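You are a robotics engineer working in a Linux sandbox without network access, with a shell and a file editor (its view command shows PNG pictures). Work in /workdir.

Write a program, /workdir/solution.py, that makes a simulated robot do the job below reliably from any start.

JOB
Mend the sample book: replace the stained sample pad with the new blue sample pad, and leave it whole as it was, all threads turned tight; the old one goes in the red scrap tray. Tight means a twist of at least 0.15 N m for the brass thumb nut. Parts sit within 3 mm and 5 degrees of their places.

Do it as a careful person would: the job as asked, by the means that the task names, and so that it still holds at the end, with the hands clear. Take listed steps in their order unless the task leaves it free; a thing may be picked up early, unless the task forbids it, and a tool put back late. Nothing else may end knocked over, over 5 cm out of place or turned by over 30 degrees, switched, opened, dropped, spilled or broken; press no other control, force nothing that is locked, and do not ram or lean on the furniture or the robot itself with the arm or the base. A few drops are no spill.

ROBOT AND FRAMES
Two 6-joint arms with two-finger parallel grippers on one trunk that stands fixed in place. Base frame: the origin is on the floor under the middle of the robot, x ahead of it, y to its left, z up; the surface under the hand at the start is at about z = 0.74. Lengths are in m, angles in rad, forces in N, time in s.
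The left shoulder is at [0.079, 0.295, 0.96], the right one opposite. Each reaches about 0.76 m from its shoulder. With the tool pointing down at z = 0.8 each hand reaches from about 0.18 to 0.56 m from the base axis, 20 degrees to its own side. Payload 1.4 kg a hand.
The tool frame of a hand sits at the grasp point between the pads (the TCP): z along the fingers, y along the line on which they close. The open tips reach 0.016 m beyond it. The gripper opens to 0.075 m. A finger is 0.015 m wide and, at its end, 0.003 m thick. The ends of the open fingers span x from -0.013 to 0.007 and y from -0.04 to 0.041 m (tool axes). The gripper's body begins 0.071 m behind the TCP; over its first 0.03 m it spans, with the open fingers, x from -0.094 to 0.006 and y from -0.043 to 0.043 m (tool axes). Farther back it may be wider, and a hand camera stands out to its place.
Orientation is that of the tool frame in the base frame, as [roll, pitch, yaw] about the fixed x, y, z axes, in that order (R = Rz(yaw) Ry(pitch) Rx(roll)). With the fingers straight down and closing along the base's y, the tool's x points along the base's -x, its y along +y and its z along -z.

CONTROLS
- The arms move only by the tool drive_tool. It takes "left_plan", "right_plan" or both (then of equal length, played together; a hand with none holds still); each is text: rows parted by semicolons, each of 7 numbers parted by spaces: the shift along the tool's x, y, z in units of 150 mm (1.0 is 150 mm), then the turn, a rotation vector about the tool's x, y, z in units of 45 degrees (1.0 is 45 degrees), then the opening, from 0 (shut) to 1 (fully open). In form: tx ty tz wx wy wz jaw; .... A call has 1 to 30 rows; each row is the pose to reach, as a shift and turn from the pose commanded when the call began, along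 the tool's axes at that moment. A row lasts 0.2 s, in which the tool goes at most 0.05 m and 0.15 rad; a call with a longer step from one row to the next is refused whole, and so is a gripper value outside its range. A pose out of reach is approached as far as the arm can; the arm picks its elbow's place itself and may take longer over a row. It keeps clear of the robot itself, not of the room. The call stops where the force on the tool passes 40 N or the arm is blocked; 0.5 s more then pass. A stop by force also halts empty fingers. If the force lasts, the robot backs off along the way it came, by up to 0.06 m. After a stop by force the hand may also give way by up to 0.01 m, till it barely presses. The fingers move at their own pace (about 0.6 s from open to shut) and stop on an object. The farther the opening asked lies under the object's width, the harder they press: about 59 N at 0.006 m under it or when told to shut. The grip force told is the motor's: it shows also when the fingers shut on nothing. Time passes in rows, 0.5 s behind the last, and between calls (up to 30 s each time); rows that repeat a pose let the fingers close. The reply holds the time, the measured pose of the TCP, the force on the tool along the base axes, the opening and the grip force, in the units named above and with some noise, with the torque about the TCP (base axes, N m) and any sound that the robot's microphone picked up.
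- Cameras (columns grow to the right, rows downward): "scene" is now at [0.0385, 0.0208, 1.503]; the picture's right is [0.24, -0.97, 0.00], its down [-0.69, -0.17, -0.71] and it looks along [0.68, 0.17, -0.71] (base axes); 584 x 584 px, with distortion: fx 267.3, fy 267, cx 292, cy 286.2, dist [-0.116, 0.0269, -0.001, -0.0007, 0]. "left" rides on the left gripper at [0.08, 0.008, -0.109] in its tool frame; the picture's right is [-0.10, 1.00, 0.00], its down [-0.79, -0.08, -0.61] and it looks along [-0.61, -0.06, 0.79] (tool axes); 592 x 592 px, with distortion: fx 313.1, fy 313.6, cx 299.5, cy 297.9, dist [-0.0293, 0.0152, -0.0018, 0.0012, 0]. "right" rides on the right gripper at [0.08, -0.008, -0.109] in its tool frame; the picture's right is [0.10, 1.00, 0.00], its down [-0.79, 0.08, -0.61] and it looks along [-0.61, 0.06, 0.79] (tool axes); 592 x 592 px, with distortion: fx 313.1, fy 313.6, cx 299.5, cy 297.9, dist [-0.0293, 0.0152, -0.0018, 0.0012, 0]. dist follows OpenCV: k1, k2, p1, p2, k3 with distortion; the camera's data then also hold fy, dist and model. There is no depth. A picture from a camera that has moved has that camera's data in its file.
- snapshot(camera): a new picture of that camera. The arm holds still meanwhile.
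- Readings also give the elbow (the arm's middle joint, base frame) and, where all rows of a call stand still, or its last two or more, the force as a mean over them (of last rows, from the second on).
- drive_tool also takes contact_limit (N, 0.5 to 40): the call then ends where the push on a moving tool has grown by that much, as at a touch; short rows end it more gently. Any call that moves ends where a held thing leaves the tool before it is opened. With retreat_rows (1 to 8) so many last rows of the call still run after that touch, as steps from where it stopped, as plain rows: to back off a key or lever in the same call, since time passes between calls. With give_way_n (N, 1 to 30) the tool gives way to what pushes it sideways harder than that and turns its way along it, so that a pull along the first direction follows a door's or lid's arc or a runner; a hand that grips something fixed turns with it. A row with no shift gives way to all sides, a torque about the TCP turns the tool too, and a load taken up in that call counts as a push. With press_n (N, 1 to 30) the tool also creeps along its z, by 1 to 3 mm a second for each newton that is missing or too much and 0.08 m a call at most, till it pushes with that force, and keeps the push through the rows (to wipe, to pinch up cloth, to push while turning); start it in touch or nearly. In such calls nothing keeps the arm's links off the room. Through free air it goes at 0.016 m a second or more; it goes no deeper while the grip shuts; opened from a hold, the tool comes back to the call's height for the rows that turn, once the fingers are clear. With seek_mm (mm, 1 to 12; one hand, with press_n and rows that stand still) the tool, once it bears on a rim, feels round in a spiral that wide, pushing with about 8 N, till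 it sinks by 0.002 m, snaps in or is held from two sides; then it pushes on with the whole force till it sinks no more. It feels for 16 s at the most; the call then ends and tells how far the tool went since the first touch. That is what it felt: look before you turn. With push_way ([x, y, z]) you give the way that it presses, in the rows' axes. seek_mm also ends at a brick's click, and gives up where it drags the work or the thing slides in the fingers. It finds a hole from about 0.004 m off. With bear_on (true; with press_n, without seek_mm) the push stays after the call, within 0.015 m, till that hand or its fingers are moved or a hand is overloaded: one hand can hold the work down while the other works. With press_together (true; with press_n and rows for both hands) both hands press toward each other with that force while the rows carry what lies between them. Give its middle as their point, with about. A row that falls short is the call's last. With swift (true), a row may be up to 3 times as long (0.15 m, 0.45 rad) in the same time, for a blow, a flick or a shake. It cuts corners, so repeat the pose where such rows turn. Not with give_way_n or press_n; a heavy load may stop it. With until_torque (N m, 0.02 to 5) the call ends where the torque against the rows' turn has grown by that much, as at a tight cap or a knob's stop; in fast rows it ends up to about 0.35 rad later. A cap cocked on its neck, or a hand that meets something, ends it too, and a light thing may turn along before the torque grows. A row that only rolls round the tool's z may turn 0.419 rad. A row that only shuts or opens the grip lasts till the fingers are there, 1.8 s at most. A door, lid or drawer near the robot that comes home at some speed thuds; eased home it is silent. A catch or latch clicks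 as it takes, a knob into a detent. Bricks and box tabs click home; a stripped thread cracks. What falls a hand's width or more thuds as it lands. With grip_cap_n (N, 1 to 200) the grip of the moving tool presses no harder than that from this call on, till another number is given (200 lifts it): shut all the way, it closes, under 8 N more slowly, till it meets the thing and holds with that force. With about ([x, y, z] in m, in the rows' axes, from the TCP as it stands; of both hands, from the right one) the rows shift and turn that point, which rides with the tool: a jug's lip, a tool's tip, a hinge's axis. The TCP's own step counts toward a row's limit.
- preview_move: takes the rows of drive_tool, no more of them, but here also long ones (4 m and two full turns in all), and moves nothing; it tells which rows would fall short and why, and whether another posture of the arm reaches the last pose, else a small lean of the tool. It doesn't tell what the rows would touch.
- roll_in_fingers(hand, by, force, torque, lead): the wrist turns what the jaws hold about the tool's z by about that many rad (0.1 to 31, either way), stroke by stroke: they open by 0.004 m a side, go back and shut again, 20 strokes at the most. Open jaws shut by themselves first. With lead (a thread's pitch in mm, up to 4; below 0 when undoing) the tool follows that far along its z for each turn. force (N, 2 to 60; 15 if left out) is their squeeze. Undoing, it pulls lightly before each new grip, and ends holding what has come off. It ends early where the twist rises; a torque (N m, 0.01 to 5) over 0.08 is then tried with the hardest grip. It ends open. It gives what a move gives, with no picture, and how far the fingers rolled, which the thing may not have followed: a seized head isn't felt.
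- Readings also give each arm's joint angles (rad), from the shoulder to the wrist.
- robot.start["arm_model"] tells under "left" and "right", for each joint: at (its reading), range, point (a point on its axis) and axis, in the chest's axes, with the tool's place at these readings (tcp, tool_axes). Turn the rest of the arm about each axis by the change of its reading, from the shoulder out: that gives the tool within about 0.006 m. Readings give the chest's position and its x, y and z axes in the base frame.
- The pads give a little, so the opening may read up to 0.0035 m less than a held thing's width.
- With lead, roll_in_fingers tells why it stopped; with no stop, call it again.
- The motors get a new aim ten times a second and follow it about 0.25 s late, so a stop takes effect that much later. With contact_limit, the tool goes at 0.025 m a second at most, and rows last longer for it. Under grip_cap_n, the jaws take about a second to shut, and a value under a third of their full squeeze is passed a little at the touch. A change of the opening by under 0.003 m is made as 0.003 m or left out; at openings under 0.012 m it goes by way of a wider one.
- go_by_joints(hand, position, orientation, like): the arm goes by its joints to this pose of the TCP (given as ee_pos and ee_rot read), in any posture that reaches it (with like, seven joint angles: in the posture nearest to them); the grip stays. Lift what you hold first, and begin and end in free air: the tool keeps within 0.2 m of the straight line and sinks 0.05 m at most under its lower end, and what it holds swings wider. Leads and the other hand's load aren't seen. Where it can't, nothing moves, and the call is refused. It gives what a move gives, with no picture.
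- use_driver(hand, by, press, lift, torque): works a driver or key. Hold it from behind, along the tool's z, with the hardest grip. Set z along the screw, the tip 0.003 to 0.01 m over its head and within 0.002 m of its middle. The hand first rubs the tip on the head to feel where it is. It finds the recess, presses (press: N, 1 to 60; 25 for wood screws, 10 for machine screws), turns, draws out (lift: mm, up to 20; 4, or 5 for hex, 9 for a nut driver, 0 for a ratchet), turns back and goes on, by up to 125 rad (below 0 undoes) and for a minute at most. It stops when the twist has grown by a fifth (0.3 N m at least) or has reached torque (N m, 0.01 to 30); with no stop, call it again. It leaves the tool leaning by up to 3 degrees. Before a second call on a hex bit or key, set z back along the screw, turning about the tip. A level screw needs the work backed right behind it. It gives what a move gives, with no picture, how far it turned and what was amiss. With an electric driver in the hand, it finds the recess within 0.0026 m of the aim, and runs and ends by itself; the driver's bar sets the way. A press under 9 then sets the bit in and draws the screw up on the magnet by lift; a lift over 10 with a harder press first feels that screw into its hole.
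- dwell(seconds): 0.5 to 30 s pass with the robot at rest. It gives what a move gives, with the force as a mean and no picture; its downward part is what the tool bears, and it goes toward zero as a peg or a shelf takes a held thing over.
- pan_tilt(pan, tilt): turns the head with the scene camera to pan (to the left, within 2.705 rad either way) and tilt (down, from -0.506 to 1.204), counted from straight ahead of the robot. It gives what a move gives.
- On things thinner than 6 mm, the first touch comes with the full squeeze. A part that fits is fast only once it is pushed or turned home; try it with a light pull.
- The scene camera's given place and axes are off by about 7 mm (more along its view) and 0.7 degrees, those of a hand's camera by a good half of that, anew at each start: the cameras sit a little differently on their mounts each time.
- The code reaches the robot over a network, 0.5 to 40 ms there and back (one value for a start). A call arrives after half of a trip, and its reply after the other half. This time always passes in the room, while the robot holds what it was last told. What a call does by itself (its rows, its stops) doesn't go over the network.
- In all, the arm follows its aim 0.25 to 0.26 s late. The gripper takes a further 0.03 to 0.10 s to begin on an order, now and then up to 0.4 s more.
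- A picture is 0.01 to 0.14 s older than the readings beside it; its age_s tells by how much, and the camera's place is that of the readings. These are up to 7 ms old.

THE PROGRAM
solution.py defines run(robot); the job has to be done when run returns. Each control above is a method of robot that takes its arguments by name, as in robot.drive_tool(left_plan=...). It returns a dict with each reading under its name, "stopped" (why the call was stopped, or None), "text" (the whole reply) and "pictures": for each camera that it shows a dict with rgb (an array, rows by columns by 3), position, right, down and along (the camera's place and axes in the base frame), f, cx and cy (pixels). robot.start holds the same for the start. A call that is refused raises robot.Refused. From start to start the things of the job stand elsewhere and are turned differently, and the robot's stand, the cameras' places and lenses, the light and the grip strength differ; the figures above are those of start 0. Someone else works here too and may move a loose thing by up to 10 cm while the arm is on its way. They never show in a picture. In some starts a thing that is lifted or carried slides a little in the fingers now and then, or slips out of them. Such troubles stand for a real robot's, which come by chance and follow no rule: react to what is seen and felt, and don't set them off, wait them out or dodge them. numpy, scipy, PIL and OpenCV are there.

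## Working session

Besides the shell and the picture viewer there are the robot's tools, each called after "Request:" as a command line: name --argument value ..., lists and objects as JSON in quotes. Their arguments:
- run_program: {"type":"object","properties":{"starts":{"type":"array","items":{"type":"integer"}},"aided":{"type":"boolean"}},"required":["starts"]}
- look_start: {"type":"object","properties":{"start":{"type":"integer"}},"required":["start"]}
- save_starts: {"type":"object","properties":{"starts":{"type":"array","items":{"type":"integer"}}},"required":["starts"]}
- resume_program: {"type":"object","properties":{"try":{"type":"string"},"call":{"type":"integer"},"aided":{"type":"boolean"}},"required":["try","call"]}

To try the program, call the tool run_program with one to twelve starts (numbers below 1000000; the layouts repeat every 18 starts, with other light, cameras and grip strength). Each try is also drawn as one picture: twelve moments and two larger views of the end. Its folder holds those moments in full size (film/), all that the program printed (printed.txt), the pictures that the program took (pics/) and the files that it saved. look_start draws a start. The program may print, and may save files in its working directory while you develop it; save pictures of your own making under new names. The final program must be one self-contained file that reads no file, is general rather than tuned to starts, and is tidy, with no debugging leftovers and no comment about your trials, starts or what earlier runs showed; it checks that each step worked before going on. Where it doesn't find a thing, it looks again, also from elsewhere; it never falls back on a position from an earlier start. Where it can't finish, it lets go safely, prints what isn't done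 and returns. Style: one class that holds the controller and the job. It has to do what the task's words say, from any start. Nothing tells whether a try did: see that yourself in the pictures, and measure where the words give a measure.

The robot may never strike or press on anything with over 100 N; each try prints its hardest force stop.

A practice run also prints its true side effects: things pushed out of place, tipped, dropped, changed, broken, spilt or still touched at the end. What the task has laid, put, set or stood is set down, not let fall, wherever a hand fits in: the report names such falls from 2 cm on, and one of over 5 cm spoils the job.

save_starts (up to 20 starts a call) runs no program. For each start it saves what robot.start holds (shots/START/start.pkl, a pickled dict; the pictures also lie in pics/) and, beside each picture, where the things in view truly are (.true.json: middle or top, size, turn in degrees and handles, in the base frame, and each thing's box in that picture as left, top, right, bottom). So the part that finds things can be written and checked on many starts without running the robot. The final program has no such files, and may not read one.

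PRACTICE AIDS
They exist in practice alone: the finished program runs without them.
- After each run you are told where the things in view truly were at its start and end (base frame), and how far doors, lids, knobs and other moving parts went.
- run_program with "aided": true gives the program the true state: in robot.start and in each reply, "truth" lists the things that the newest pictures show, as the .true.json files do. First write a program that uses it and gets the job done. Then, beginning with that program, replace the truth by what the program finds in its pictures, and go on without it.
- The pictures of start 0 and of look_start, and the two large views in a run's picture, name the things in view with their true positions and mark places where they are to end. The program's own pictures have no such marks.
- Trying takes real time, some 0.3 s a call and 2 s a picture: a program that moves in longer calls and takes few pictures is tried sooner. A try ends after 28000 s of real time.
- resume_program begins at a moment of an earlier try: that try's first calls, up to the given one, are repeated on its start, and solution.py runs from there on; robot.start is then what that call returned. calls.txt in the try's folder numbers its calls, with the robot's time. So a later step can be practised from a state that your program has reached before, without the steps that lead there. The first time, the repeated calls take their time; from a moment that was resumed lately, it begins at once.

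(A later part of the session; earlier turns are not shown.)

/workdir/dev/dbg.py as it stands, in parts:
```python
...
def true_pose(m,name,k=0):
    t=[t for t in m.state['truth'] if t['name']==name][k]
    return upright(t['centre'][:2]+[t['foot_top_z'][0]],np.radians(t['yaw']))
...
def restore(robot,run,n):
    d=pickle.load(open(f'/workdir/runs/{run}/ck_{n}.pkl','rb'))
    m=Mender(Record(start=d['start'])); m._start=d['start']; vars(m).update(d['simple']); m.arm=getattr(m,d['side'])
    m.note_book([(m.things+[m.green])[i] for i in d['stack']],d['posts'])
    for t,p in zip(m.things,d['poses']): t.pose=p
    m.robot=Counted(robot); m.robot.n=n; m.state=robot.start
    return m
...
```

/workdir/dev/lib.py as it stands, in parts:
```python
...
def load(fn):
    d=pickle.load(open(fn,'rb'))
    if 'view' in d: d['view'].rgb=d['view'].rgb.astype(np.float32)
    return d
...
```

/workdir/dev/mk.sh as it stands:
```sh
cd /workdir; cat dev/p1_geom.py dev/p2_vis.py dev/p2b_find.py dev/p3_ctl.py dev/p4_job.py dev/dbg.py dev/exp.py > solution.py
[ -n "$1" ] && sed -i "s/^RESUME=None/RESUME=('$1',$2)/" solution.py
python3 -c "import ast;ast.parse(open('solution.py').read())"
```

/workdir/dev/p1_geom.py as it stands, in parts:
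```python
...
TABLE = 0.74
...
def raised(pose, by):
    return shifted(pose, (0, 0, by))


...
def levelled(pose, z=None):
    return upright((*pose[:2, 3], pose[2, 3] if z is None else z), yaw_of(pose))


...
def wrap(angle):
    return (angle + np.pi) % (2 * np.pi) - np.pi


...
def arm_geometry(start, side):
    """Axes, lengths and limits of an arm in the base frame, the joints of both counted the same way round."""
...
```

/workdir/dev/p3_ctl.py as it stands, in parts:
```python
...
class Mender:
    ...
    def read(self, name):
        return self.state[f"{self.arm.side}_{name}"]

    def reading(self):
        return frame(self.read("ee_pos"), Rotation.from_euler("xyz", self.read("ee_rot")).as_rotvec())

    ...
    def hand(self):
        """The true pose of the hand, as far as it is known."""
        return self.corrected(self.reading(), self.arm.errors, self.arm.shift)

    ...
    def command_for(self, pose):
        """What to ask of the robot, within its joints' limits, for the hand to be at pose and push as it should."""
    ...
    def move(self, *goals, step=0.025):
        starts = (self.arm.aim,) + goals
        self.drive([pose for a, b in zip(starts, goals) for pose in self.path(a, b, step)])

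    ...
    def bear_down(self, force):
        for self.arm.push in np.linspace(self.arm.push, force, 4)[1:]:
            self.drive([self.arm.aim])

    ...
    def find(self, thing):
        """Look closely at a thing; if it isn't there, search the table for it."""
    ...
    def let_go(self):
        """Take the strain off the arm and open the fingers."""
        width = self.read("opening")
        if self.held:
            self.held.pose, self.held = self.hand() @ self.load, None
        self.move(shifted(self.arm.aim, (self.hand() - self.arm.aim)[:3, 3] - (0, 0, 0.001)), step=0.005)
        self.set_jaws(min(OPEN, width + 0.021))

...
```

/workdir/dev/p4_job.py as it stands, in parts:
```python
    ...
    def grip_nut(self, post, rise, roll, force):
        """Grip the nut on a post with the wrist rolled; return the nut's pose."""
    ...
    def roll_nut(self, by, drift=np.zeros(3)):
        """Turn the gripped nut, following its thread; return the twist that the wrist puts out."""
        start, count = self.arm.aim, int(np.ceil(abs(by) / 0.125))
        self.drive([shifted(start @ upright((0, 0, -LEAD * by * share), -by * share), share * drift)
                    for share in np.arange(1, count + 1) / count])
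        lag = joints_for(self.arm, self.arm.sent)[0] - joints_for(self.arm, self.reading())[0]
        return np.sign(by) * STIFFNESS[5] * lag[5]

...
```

```bash
cd /workdir; grep "tighten\|Setback:" runs/025_start9/log.txt | sed 's/ o 0.02.. ....//; s/brass//; s/sampl//; s/\[[0-9. ]*\] e//' | cut -c1-150 | sed -n '20,75p'; grep -c tighten runs/025_start9/log.txt; tail -1 runs/025_start9/log.txt
```

```text
   tighten 34.6 -0.053 t1407  [-2.  5. -4.] 0.3 Fz 16.9 Tz 0.09    [417, 152, 799] 29 0 |  [371, 127, 770] -133 0
   tighten 34.8 -0.009 t1408  [-1.9  5.  -4. ] 0.6 Fz 19.1 Tz 0.11    [417, 152, 799] 17 0 |  [371, 127, 770] -133 0
   tighten 35.0 -0.053 t1409  [-1.3  4.8 -4. ] 0.4 Fz 18.3 Tz 0.1 o 0.023 58.9    [417, 152, 799] 6 0 |  [371, 127, 770] -133 0
   tighten 35.2 -0.007 t1410  [-1.2  4.3 -3.7] 0.6 Fz 18.8 Tz 0.09 o 0.023 58.9    [417, 152, 799] -6 0 |  [371, 127, 770] -133 0
   tighten 35.4 0.013 t1411  [-1.1  4.3 -3.8] 0.8 Fz 19.0 Tz 0.06 o 0.023 58.3    [417, 152, 799] -17 0 |  [371, 127, 770] -133 0
   tighten 35.6 -0.041 t1412  [-1.2  3.8 -3.5] 0.3 Fz 17.8 Tz -0.01 o 0.023 59.3    [417, 152, 799] -29 0 |  [371, 127, 770] -133 0
   tighten 35.8 0.005 t1413  [-1.3  3.6 -3.5] 0.8 Fz 18.3 Tz 0.11 o 0.023 58.9    [417, 152, 799] -40 0 |  [371, 127, 770] -133 0
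   tighten 36.0 -0.025 t1414  [-1.4  3.2 -3.5] 0.4 Fz 18.7 Tz 0.11 o 0.023 59.1    [417, 152, 799] -52 0 |  [371, 127, 770] -133 0
   tighten 36.2 -0.017 t1415  [-1.4  3.  -3.6] 0.5 Fz 18.5 Tz 0.04 o 0.023 59.0    [417, 152, 799] -63 0 |  [371, 127, 770] -133 0
   tighten 36.4 -0.010 t1416  [-1.5  2.9 -3.7] 0.5 Fz 18.9 Tz 0.07 o 0.023 59.4    [417, 152, 799] -75 0 |  [371, 127, 770] -133 0
   tighten 36.6 -0.008 t1416  [-1.6  3.  -3.7] 0.5 Fz 19.1 Tz 0.08 o 0.023 58.5    [417, 152, 799] -86 0 |  [371, 127, 770] -133 0
   tighten 36.8 -0.008 t1418  [-2.   2.8 -3.8] 0.5 Fz 17.2 Tz 0.11    [417, 152, 799] -98 0 |  [371, 127, 770] -133 0
   tighten 37.0 0.007 t1418  [-1.7  3.6 -4. ] 0.7 Fz 17.2 Tz 0.13 o 0.023 59.3    [417, 152, 799] -109 0 |  [371, 127, 770] -133 0
   tighten 37.2 -0.009 t1419  [-2.3  2.8 -4.1] 0.5 Fz 18.3 Tz 0.08 o 0.023 59.1    [417, 152, 799] -121 0 |  [371, 127, 770] -133 0
   tighten 37.4 0.022 t1420  [-2.8  2.7 -4. ] 0.6 Fz 18.8 Tz 0.12 o 0.023 58.9    [417, 152, 799] -132 0 |  [371, 127, 770] -133 0
   tighten 37.6 0.046 t1440  [-1.2  4.  -4.2] 0.6 Fz 17.2 Tz 0.1    [417, 152, 799] -143 0 |  [371, 127, 770] -134 0
   tighten 37.8 0.037 t1441  [ 0.1  5.8 -4.1] 1.0 Fz 15.9 Tz 0.24    [417, 152, 799] -154 0 |  [371, 127, 770] -134 0
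   tighten 38.0 0.124 t1442  [-0.5  4.  -4. ] 1.4 Fz 17.6 Tz 0.15    [417, 152, 799] -165 0 |  [371, 127, 770] -134 0
   tighten 38.2 0.110 t1443  [-0.2  4.  -4.4] 1.3 Fz 18.6 Tz 0.21    [417, 152, 799] -172 0 |  [370, 127, 770] -134 0
   tighten 38.4 0.189 t1444  [-0.1  3.6 -5. ] 1.8 Fz 17.7 Tz 0.23 o 0.023 55.9    [417, 152, 799] -176 0 |  [370, 127, 770] -134 0
   tighten 38.6 0.293 t1445  [ 0.2  3.5 -5.4] 2.6 Fz 17.1 Tz 0.3 o 0.023 55.5    [417, 152, 799] 175 0 |  [370, 127, 770] -134 0
   tighten 38.8 0.365 t1446  [ 0.2  3.2 -5.4] 3.1 Fz 17.2 Tz 0.37    [417, 152, 799] 165 0 |  [370, 128, 770] -134 0
   tighten 39.0 0.290 t1447  [-0.2  4.8 -5.3] 2.8 Fz 17.1 Tz 0.31    [416, 155, 799] 154 0 |  [366, 136, 770] -142 0
   tighten 39.2 0.314 t1448  [-1.   7.3 -5.4] 3.1 Fz 18.2 Tz 0.52    [415, 158, 799] 144 0 |  [363, 149, 770] -152 0
   tighten 39.4 0.301 t1449  [-1.5  9.6 -5.1] 3.1 Fz 17.4 Tz 0.37    [415, 161, 799] 133 0 |  [362, 161, 770] -163 0
   tighten 39.6 0.267 t1450  [-1.8 11.1 -5.5] 3.0 Fz 17.6 Tz 0.35    [415, 163, 799] 121 0 |  [363, 171, 770] -171 0
   tighten 39.8 0.234 t1451  [-1.3 13.1 -5.4] 3.0 Fz 17.5 Tz 0.4    [415, 165, 799] 110 0 |  [366, 183, 770] 178 0
   tighten 40.0 0.059 t1452  [-1.6 12.6 -5.7] 1.6 Fz 17.3 Tz 0.11    [416, 165, 799] 97 0 |  [366, 183, 770] 178 0
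   tighten 40.2 0.091 t1453  [-1.9 12.5 -5.8] 1.7 Fz 15.7 Tz 0.11    [416, 165, 799] 86 0 |  [366, 183, 770] 178 0
   tighten 40.4 0.072 t1454  [-2.2 12.7 -5.8] 1.6 Fz 16.6 Tz 0.22    [416, 165, 799] 74 0 |  [366, 183, 770] 177 0
   tighten 40.6 0.075 t1454  [-2.3 12.6 -5.9] 1.4 Fz 17.2 Tz 0.18    [416, 165, 798] 62 0 |  [367, 184, 770] 176 0
   tighten 40.8 0.162 t1456  [-2.5 13.  -6.2] 2.0 Fz 17.4 Tz 0.14    [416, 165, 798] 51 0 |  [367, 185, 770] 175 0
<run_path>.Setback: the book isn't where it was
51
<run_path>.Setback: the book isn't where it was
```

```bash
cd /workdir && grep '!!' runs/025_start9/log.txt; awk '/tighten 37.2/,0' runs/025_start9/log.txt | grep -v "\^\^\|~~" | cut -c1-175 | head -30; tail -3 runs/025_start9/calls.txt | cut -c1-300; cat runs/025_start9/printed.txt | head; ls runs/025_start9 | grep -v "^fit" | tr '\n' ' '
```

```text
   tighten 37.2 -0.009 t1419 [414.7 149.6 809.7] e [-2.3  2.8 -4.1] 0.5 Fz 18.3 Tz 0.08 o 0.023 59.1   brass [417, 152, 799] -121 0 | sampl [371, 127, 770] -133 0
   tighten 37.4 0.022 t1420 [414.2 149.4 809.7] e [-2.8  2.7 -4. ] 0.6 Fz 18.8 Tz 0.12 o 0.023 58.9   brass [417, 152, 799] -132 0 | sampl [371, 127, 770] -133 0
   open t1426 [416.3 151.4 811.6] e [0.8 0.6 1. ] 0.3 Fz 0.1 Tz 0.0 o 0.0442 0.0   brass [417, 152, 799] -133 0 | sampl [371, 127, 770] -134 0
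    fit110 book share 0.81 n 33 at [369.1 126.1 739.4] -134.3 moved [-0.1 -0.1 -0.6] [-0.1  0.2 -0.3]
   shut t1437 [415.3 150.7 811.8] e [-0.5  3.  -2.2] -0.1 Fz -0.2 Tz -0.03 o 0.0238 58.4   brass [416, 152, 799] -133 0 | sampl [370, 127, 770] -134 0
   tighten 37.6 0.046 t1440 [414.6 151.7 809.8] e [-1.2  4.  -4.2] 0.6 Fz 17.2 Tz 0.1 o 0.0238 59.3   brass [417, 152, 799] -143 0 | sampl [371, 127, 770] -134 0
   tighten 37.8 0.037 t1441 [415.8 153.5 809.9] e [ 0.1  5.8 -4.1] 1.0 Fz 15.9 Tz 0.24 o 0.0238 58.9   brass [417, 152, 799] -154 0 | sampl [371, 127, 770] -134 0
   tighten 38.0 0.124 t1442 [415.2 151.7 810. ] e [-0.5  4.  -4. ] 1.4 Fz 17.6 Tz 0.15 o 0.0235 59.2   brass [417, 152, 799] -165 0 | sampl [371, 127, 770] -134 0
   tighten 38.2 0.110 t1443 [415.5 151.7 809.5] e [-0.2  4.  -4.4] 1.3 Fz 18.6 Tz 0.21 o 0.0235 57.8   brass [417, 152, 799] -172 0 | sampl [370, 127, 770] -134 0
   tighten 38.4 0.189 t1444 [415.7 151.3 808.9] e [-0.1  3.6 -5. ] 1.8 Fz 17.7 Tz 0.23 o 0.023 55.9   brass [417, 152, 799] -176 0 | sampl [370, 127, 770] -134 0
   tighten 38.6 0.293 t1445 [416.  151.2 808.5] e [ 0.2  3.5 -5.4] 2.6 Fz 17.1 Tz 0.3 o 0.023 55.5   brass [417, 152, 799] 175 0 | sampl [370, 127, 770] -134 0
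   tighten 38.8 0.365 t1446 [415.9 150.9 808.4] e [ 0.2  3.2 -5.4] 3.1 Fz 17.2 Tz 0.37 o 0.0232 55.5   brass [417, 152, 799] 165 0 | sampl [370, 128, 770] -134 0
   tighten 39.0 0.290 t1447 [415.5 152.5 808.5] e [-0.2  4.8 -5.3] 2.8 Fz 17.1 Tz 0.31 o 0.0232 55.6   brass [416, 155, 799] 154 0 | sampl [366, 136, 770] -142 0
   tighten 39.2 0.314 t1448 [414.7 155.  808.4] e [-1.   7.3 -5.4] 3.1 Fz 18.2 Tz 0.52 o 0.0232 56.5   brass [415, 158, 799] 144 0 | sampl [363, 149, 770] -152 0
   tighten 39.4 0.301 t1449 [414.2 157.3 808.7] e [-1.5  9.6 -5.1] 3.1 Fz 17.4 Tz 0.37 o 0.0232 56.4   brass [415, 161, 799] 133 0 | sampl [362, 161, 770] -163 0
   tighten 39.6 0.267 t1450 [413.9 158.8 808.3] e [-1.8 11.1 -5.5] 3.0 Fz 17.6 Tz 0.35 o 0.0232 56.3   brass [415, 163, 799] 121 0 | sampl [363, 171, 770] -171 0
   tighten 39.8 0.234 t1451 [414.5 160.8 808.3] e [-1.3 13.1 -5.4] 3.0 Fz 17.5 Tz 0.4 o 0.0232 56.8   brass [415, 165, 799] 110 0 | sampl [366, 183, 770] 178 0
   tighten 40.0 0.059 t1452 [414.2 160.3 808. ] e [-1.6 12.6 -5.7] 1.6 Fz 17.3 Tz 0.11 o 0.0232 56.7   brass [416, 165, 799] 97 0 | sampl [366, 183, 770] 178 0
   tighten 40.2 0.091 t1453 [413.8 160.2 807.9] e [-1.9 12.5 -5.8] 1.7 Fz 15.7 Tz 0.11 o 0.0232 57.0   brass [416, 165, 799] 86 0 | sampl [366, 183, 770] 178 0
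   tighten 40.4 0.072 t1454 [413.6 160.4 807.8] e [-2.2 12.7 -5.8] 1.6 Fz 16.6 Tz 0.22 o 0.0232 56.4   brass [416, 165, 799] 74 0 | sampl [366, 183, 770] 177 0
   tighten 40.6 0.075 t1454 [413.4 160.3 807.8] e [-2.3 12.6 -5.9] 1.4 Fz 17.2 Tz 0.18 o 0.0232 57.0   brass [416, 165, 798] 62 0 | sampl [367, 184, 770] 176 0
   tighten 40.8 0.162 t1456 [413.2 160.7 807.4] e [-2.5 13.  -6.2] 2.0 Fz 17.4 Tz 0.14 o 0.0232 56.5   brass [416, 165, 798] 51 0 | sampl [367, 185, 770] 175 0
   open t1461 [415.8 160.7 809.9] e [1.1 1.9 1.2] 0.2 Fz 0.1 Tz 0.0 o 0.0442 0.1   brass [416, 162, 799] 50 0 | sampl [368, 183, 770] 175 0
    fit111 book share 0.12 n 5 at [372.1 127.8 740. ] -134.3 moved [-3.3  0.9  0. ] [-0.1 -0.  -0.1]
Traceback (most recent call last):
  File "solution.py", line 1445, in run
    try: m.work()
  File "solution.py", line 1362, in work
    self.screw_down(post)
  File "solution.py", line 1424, in g
1034 1469.4 s drive_tool
1035 1469.4 s snapshot
1036 1469.6 s snapshot
calls.txt ck_593.pkl ck_635.pkl ck_675.pkl ck_710.pkl ck_760.pkl film film.png lag.txt log.txt pics printed.txt solution.py v_end.pkl v_end.png 
```

```bash
cd /workdir && grep " 142[4-8]\." runs/025_start9/calls.txt; python3 - <<'E'
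exec(open('/workdir/dev/lib.py').read())
s=pickle.load(open('/workdir/shots/9/start.pkl','rb')); print(arm_geometry(s,'left').limits.T, arm_geometry(s,'left').zero); print(s.keys()); print(s['text'][:1500] if 'text' in s else '')
E
cp dev/exp.py dev/exp_main.py; cat > dev/exp.py <<'E'
RESUME=None
def run(robot):
    sys.stdout=open('log.txt','w',buffering=1)
    m=restore(robot,'025_start9',760); arm=m.arm
    arm.sent,arm.aim,arm.push=m.reading(),m.hand(),0.0
    m.move(raised(arm.aim,.05)); arm.sent=m.command_for(raised(arm.aim,.01))
    m.state=m.robot.go_by_joints(hand='left',position=arm.sent[:3,3].tolist(),orientation=Rotation.from_matrix(arm.sent[:3,:3]).as_euler('xyz').tolist(),like=m.read('joint angles'))
    m.find(m.book); m.bench=levelled(m.book.pose,TABLE); m.nuts[0].hold=.007
    def rel():
        T=m.state['truth']; b=[t for t in T if t['name']=='sample book'][0]
        n=min([t for t in T if 'nut' in t['name']],key=lambda t:norm(np.subtract(t['centre'],b['centre'])))
        return n['yaw']-b['yaw'],b['yaw'],n
    def stroke(push,sign,n):
        m.grip_nut(0,0,-sign*.5,200); m.bear_down(push); b0=rel()[1]
        for k in range(n):
            e=m.roll_nut(sign*np.pi/24); r,b,t=rel()
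            print(f"T push {push} effort {e:.3f} Tz {m.read('ft_torque')[2]} Fz {m.read('contact_force')[2]} rel {(r+180)%360-180} book {b} z {m.hand()[2,3]*1e3:.1f} o {m.read('opening')} {t['foot_top_z']}")
            if abs(wrap(np.radians(b-b0)))>.1: break
        print(m.state['text'][-150:].replace('\n',' / ')) if push==28 else 0
        m.bear_down(0); m.let_go(); m.book.pose=true_pose(m,'sample book')
        return k<n-1
    try:
        for i in range(4):
            if stroke(12,-1,8): break
        stroke(18,1,8); stroke(18,1,8)
        for i in range(4):
            if stroke(18,-1,8): break
        stroke(28,-1,8); stroke(28,1,8)
    except Exception:
        import traceback; traceback.print_exc(file=sys.stdout)
E
sh dev/mk.sh
```

```text
995 1424.3 s drive_tool
996 1425.6 s drive_tool
[[-2.583 -1.536  0.035 -1.536  0.035 -2.059]
 [ 3.019  2.059  3.054  1.536  3.107  2.059]] [ 0.     0.     0.24  -0.24   1.571  0.   ]
dict_keys(['stopped', 'text', 'time', 'left_ee_pos', 'left_ee_rot', 'left_contact_force', 'left_ft_torque', 'left_opening', 'left_grip_force', 'left_joint angles', 'left_elbow', 'right_ee_pos', 'right_ee_rot', 'right_contact_force', 'right_ft_torque', 'right_opening', 'right_grip_force', 'right_joint angles', 'right_elbow', 'chest position', 'chest axes', 'head pan, tilt', 'pictures', 'arm_model'])
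time: 0.0
left_ee_pos: [0.3582, 0.1698, 0.9557]
left_ee_rot: [3.137, 0.005, 3.141]
left_contact_force: [0.5, -0.1, -0.3]
left_ft_torque: [-0.03, 0.0, 0.0]
left_opening: 0.075
left_grip_force: 0.0
left_joint angles: [0.367, 0.363, 0.0, 1.491, 1.288, 1.578, 0.367]
left_elbow: [0.1661, 0.2591, 1.2071]
right_ee_pos: [0.3229, -0.0915, 0.9558]
right_ee_rot: [3.142, 0.011, -3.141]
right_contact_force: [-0.6, 0.2, -1.1]
right_ft_torque: [0.0, -0.03, -0.01]
right_opening: 0.075
right_grip_force: 0.1
right_joint angles: [0.6, 0.375, 0.0, 1.47, 1.286, 1.578, 0.599]
right_elbow: [0.1559, -0.2343, 1.2059]
chest position: [-0.0001, -0.0002, 0.9599]
chest axes: [[1.0, -0.0004, 0.0], [0.0004, 1.0, 0.0], [0.0, 0.0, 1.0]]
head pan, tilt: [-0.063, 0.998]
```

Request:
resume_program --try "025_start9" --call 996 --aided true

```text
start 9: the program ran to its end; ended at 1601 s after 193 calls; force stops 0; side effects: none; picture: runs/026_start9/film.png
truly, at the start (base frame, m): sample book middle [0.557, 0.114, 0.77], turned -125.0 degrees; red sample pad middle [0.557, 0.114, 0.754], turned -125.0 degrees; green sample pad middle [0.557, 0.114, 0.766], turned -125.0 degrees; blue sample pad middle [0.494, 0.287, 0.758], turned -83.0 degrees; front cover middle [0.557, 0.114, 0.788], turned -125.0 degrees; brass thumb nut middle [0.599, 0.145, 0.799], turned -125.0 degrees; brass thumb nut middle [0.542, 0.063, 0.799], turned -125.0 degrees; stained sample pad middle [0.557, 0.114, 0.778], turned -125.0 degrees; scrap tray top [0.499, -0.152, 0.744], turned -117.0 degrees; red scrap tray middle [0.499, -0.152, 0.755], turned -117.0 degrees; spare pad board middle [0.484, 0.386, 0.746], turned -90.0 degrees
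truly, at the end (base frame, m): sample book middle [0.369, 0.166, 0.77], turned -162.0 degrees; red sample pad middle [0.369, 0.166, 0.754], turned -162.0 degrees; green sample pad middle [0.369, 0.166, 0.766], turned -162.0 degrees; blue sample pad middle [0.369, 0.166, 0.778], turned -162.0 degrees; front cover middle [0.37, 0.166, 0.788], turned -162.0 degrees; brass thumb nut middle [0.421, 0.166, 0.799], turned 146.0 degrees; brass thumb nut middle [0.331, 0.354, 0.747], turned 143.0 degrees; stained sample pad middle [0.497, -0.154, 0.75], turned 62.0 degrees; scrap tray top [0.499, -0.152, 0.744], turned -117.0 degrees; spare pad board middle [0.484, 0.386, 0.746], turned -90.0 degrees; red scrap tray middle [0.499, -0.152, 0.755], turned -117.0 degrees; sample book leaflet middle [0.791, 0.086, 0.873], turned -86.0 degrees
```

```bash
cd /workdir; grep "^T\|shut\|!!\|Error\|Setback" runs/026_start9/log.txt | cut -c1-112
```

```text
   shut t1440 [416.9 152.5 813.5] e [ 0.7 -1.9  3. ] -0.1 Fz 1.5 Tz -0.03 o 0.0232 59.3   brass [417, 152, 799] 
T push 12 effort 0.167 Tz 0.13 Fz 12.0 rel -5.0 book -133.0 z 811.9 o 0.0232 [0.792, 0.806]
T push 12 effort 0.202 Tz 0.13 Fz 11.6 rel -12.0 book -133.0 z 812.0 o 0.0232 [0.792, 0.806]
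T push 12 effort 0.220 Tz 0.13 Fz 12.8 rel -19.0 book -133.0 z 811.9 o 0.0232 [0.792, 0.806]
T push 12 effort 0.214 Tz 0.14 Fz 11.6 rel -25.0 book -134.0 z 811.9 o 0.0232 [0.792, 0.806]
T push 12 effort 0.286 Tz 0.19 Fz 11.3 rel -32.0 book -134.0 z 812.0 o 0.0232 [0.792, 0.806]
T push 12 effort 0.304 Tz 0.27 Fz 13.0 rel -38.0 book -134.0 z 812.0 o 0.023 [0.792, 0.806]
T push 12 effort 0.368 Tz 0.2 Fz 12.7 rel -45.0 book -134.0 z 811.8 o 0.023 [0.792, 0.806]
T push 12 effort 0.344 Tz 0.2 Fz 12.6 rel -50.0 book -136.0 z 811.9 o 0.023 [0.792, 0.806]
   shut t1459 [417.  153.4 815.5] e [-1.9 -0.8 -3.8] -0.2 Fz 0.5 Tz -0.01 o 0.023 58.8   brass [417, 153, 799] 1
T push 12 effort 0.284 Tz 0.3 Fz 9.5 rel -50.0 book -142.0 z 814.6 o 0.023 [0.792, 0.806]
T push 12 effort 0.285 Tz 0.21 Fz 9.0 rel -50.0 book -149.0 z 814.1 o 0.023 [0.792, 0.806]
   shut t1472 [417.8 156.5 815.6] e [-1.   0.9 -4.2] 0.3 Fz 0.4 Tz 0.03 o 0.0238 58.5   brass [418, 158, 799] 16
T push 18 effort 0.342 Tz -0.29 Fz 14.5 rel -46.0 book -150.0 z 813.8 o 0.0238 [0.792, 0.806]
T push 18 effort 0.337 Tz -0.23 Fz 14.3 rel -40.0 book -150.0 z 813.6 o 0.0238 [0.792, 0.806]
T push 18 effort 0.272 Tz -0.19 Fz 15.3 rel -32.0 book -150.0 z 813.4 o 0.0238 [0.792, 0.806]
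T push 18 effort 0.174 Tz -0.18 Fz 15.1 rel -24.0 book -150.0 z 813.2 o 0.0238 [0.792, 0.806]
T push 18 effort 0.152 Tz -0.2 Fz 15.5 rel -17.0 book -150.0 z 813.0 o 0.0235 [0.792, 0.806]
T push 18 effort 0.182 Tz -0.08 Fz 15.7 rel -10.0 book -150.0 z 813.2 o 0.0235 [0.792, 0.806]
T push 18 effort 0.160 Tz -0.08 Fz 15.2 rel -3.0 book -149.0 z 813.2 o 0.0235 [0.792, 0.806]
T push 18 effort 0.103 Tz -0.13 Fz 14.7 rel 5.0 book -149.0 z 812.9 o 0.0235 [0.792, 0.806]
   shut t1493 [416.3 157.1 814.4] e [-0.5  0.6 -1.9] 0.1 Fz -1.6 Tz 0.03 o 0.0235 59.0   brass [418, 158, 799] -
T push 18 effort 0.115 Tz -0.08 Fz 16.0 rel 11.0 book -149.0 z 812.4 o 0.0235 [0.792, 0.806]
T push 18 effort 0.089 Tz -0.11 Fz 16.3 rel 19.0 book -149.0 z 812.5 o 0.0235 [0.792, 0.806]
T push 18 effort 0.092 Tz -0.09 Fz 15.3 rel 26.0 book -149.0 z 812.1 o 0.0235 [0.792, 0.806]
T push 18 effort 0.123 Tz -0.11 Fz 16.4 rel 33.0 book -149.0 z 812.2 o 0.0235 [0.792, 0.806]
T push 18 effort 0.116 Tz -0.06 Fz 15.5 rel 41.0 book -149.0 z 811.9 o 0.0235 [0.792, 0.806]
T push 18 effort 0.060 Tz -0.08 Fz 17.2 rel 49.0 book -149.0 z 812.2 o 0.0235 [0.792, 0.806]
T push 18 effort 0.087 Tz -0.07 Fz 15.9 rel 56.0 book -149.0 z 812.0 o 0.0235 [0.792, 0.806]
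T push 18 effort 0.122 Tz -0.05 Fz 16.4 rel 63.0 book -149.0 z 812.0 o 0.0235 [0.792, 0.806]
   shut t1510 [416.1 157.3 814.8] e [-1.   0.  -0.3] 0.1 Fz -0.3 Tz -0.04 o 0.0235 58.6   brass [417, 158, 799] 
T push 18 effort 0.128 Tz 0.08 Fz 17.8 rel 57.0 book -149.0 z 812.9 o 0.0235 [0.792, 0.806]
T push 18 effort 0.126 Tz 0.1 Fz 18.4 rel 50.0 book -149.0 z 813.1 o 0.0235 [0.792, 0.806]
T push 18 effort 0.076 Tz 0.16 Fz 16.6 rel 42.0 book -149.0 z 812.8 o 0.0235 [0.792, 0.806]
T push 18 effort 0.094 Tz 0.14 Fz 16.5 rel 35.0 book -149.0 z 813.3 o 0.0235 [0.792, 0.806]
T push 18 effort 0.115 Tz 0.05 Fz 17.5 rel 27.0 book -149.0 z 813.0 o 0.0235 [0.792, 0.806]
T push 18 effort 0.129 Tz 0.13 Fz 16.7 rel 20.0 book -149.0 z 813.0 o 0.0235 [0.792, 0.806]
T push 18 effort 0.102 Tz 0.18 Fz 15.9 rel 12.0 book -149.0 z 813.0 o 0.0235 [0.792, 0.806]
T push 18 effort 0.073 Tz 0.13 Fz 17.9 rel 4.0 book -149.0 z 813.1 o 0.0235 [0.792, 0.806]
   shut t1530 [417.4 158.3 816. ] e [-1.2 -1.5 -1.4] -0.4 Fz -0.5 Tz 0.0 o 0.0235 58.9   brass [417, 158, 799] -
T push 18 effort 0.187 Tz 0.15 Fz 18.1 rel -2.0 book -149.0 z 813.9 o 0.0235 [0.792, 0.806]
T push 18 effort 0.190 Tz 0.16 Fz 15.7 rel -9.0 book -149.0 z 813.8 o 0.0235 [0.792, 0.806]
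T push 18 effort 0.174 Tz 0.18 Fz 15.9 rel -17.0 book -149.0 z 814.0 o 0.0235 [0.792, 0.806]
T push 18 effort 0.258 Tz 0.24 Fz 16.5 rel -23.0 book -149.0 z 814.1 o 0.0235 [0.792, 0.806]
T push 18 effort 0.259 Tz 0.14 Fz 17.7 rel -31.0 book -149.0 z 813.9 o 0.0235 [0.792, 0.806]
T push 18 effort 0.329 Tz 0.2 Fz 17.6 rel -37.0 book -150.0 z 813.8 o 0.0235 [0.792, 0.806]
T push 18 effort 0.391 Tz 0.39 Fz 18.4 rel -44.0 book -150.0 z 813.7 o 0.0235 [0.792, 0.806]
T push 18 effort 0.443 Tz 0.27 Fz 17.9 rel -51.0 book -150.0 z 813.9 o 0.0235 [0.792, 0.806]
   shut t1550 [418.1 159.6 815.4] e [-1.4 -1.8 -1.3] -0.1 Fz 0.1 Tz 0.0 o 0.0235 58.8   brass [418, 159, 799] 15
T push 18 effort 0.288 Tz 0.23 Fz 15.2 rel -51.0 book -152.0 z 812.8 o 0.0235 [0.792, 0.806]
T push 18 effort 0.256 Tz 0.16 Fz 15.8 rel -51.0 book -152.0 z 812.3 o 0.0232 [0.792, 0.806]
T push 18 effort 0.446 Tz 0.47 Fz 14.4 rel -54.0 book -152.0 z 812.1 o 0.023 [0.792, 0.806]
T push 18 effort 0.460 Tz 0.34 Fz 16.5 rel -57.0 book -156.0 z 812.2 o 0.023 [0.792, 0.806]
T push 18 effort 0.456 Tz 0.28 Fz 15.8 rel -60.0 book -160.0 z 812.0 o 0.023 [0.792, 0.806]
   shut t1567 [418.5 162.6 816.2] e [-2.1 -0.9 -3.3] -0.3 Fz -0.3 Tz -0.03 o 0.0232 59.2   brass [418, 162, 799]
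T push 28 effort 0.310 Tz 0.25 Fz 24.5 rel -60.0 book -162.0 z 812.0 o 0.023 [0.792, 0.806]
T push 28 effort 0.561 Tz 0.44 Fz 23.8 rel -63.0 book -162.0 z 811.4 o 0.0232 [0.792, 0.806]
T push 28 effort 0.641 Tz 0.48 Fz 24.3 rel -68.0 book -163.0 z 811.1 o 0.0232 [0.792, 0.806]
T push 28 effort 0.519 Tz 0.51 Fz 23.1 rel -71.0 book -163.0 z 809.9 o 0.0235 [0.792, 0.806]
T push 28 effort 0.354 Tz 0.31 Fz 23.5 rel -71.0 book -163.0 z 808.4 o 0.0238 [0.792, 0.806]
T push 28 effort 0.181 Tz 0.13 Fz 23.7 rel -77.0 book -163.0 z 807.6 o 0.0235 [0.792, 0.806]
T push 28 effort 0.237 Tz 0.15 Fz 22.7 rel -83.0 book -163.0 z 807.4 o 0.0235 [0.792, 0.806]
T push 28 effort 0.225 Tz 0.22 Fz 21.8 rel -91.0 book -163.0 z 807.3 o 0.0235 [0.791, 0.806]
   shut t1586 [421.9 165.6 815.3] e [-1.1 -1.5 -1.8] -0.2 Fz -0.6 Tz 0.01 o 0.0235 59.4   brass [422, 166, 799] 
T push 28 effort 0.403 Tz -0.24 Fz 24.6 rel -89.0 book -163.0 z 811.4 o 0.0238 [0.792, 0.806]
T push 28 effort 0.189 Tz -0.13 Fz 23.3 rel -90.0 book -162.0 z 808.7 o 0.0235 [0.792, 0.806]
T push 28 effort 0.219 Tz -0.25 Fz 24.6 rel -90.0 book -162.0 z 807.6 o 0.023 [0.792, 0.806]
T push 28 effort 0.201 Tz -0.12 Fz 23.4 rel -83.0 book -162.0 z 807.2 o 0.023 [0.791, 0.806]
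T push 28 effort 0.136 Tz -0.13 Fz 24.0 rel -75.0 book -162.0 z 807.0 o 0.023 [0.792, 0.806]
T push 28 effort 0.140 Tz -0.11 Fz 24.1 rel -68.0 book -162.0 z 807.0 o 0.023 [0.792, 0.806]
T push 28 effort 0.162 Tz -0.13 Fz 21.5 rel -61.0 book -162.0 z 807.0 o 0.023 [0.792, 0.806]
T push 28 effort 0.156 Tz -0.09 Fz 22.7 rel -53.0 book -162.0 z 806.7 o 0.023 [0.792, 0.806]
```

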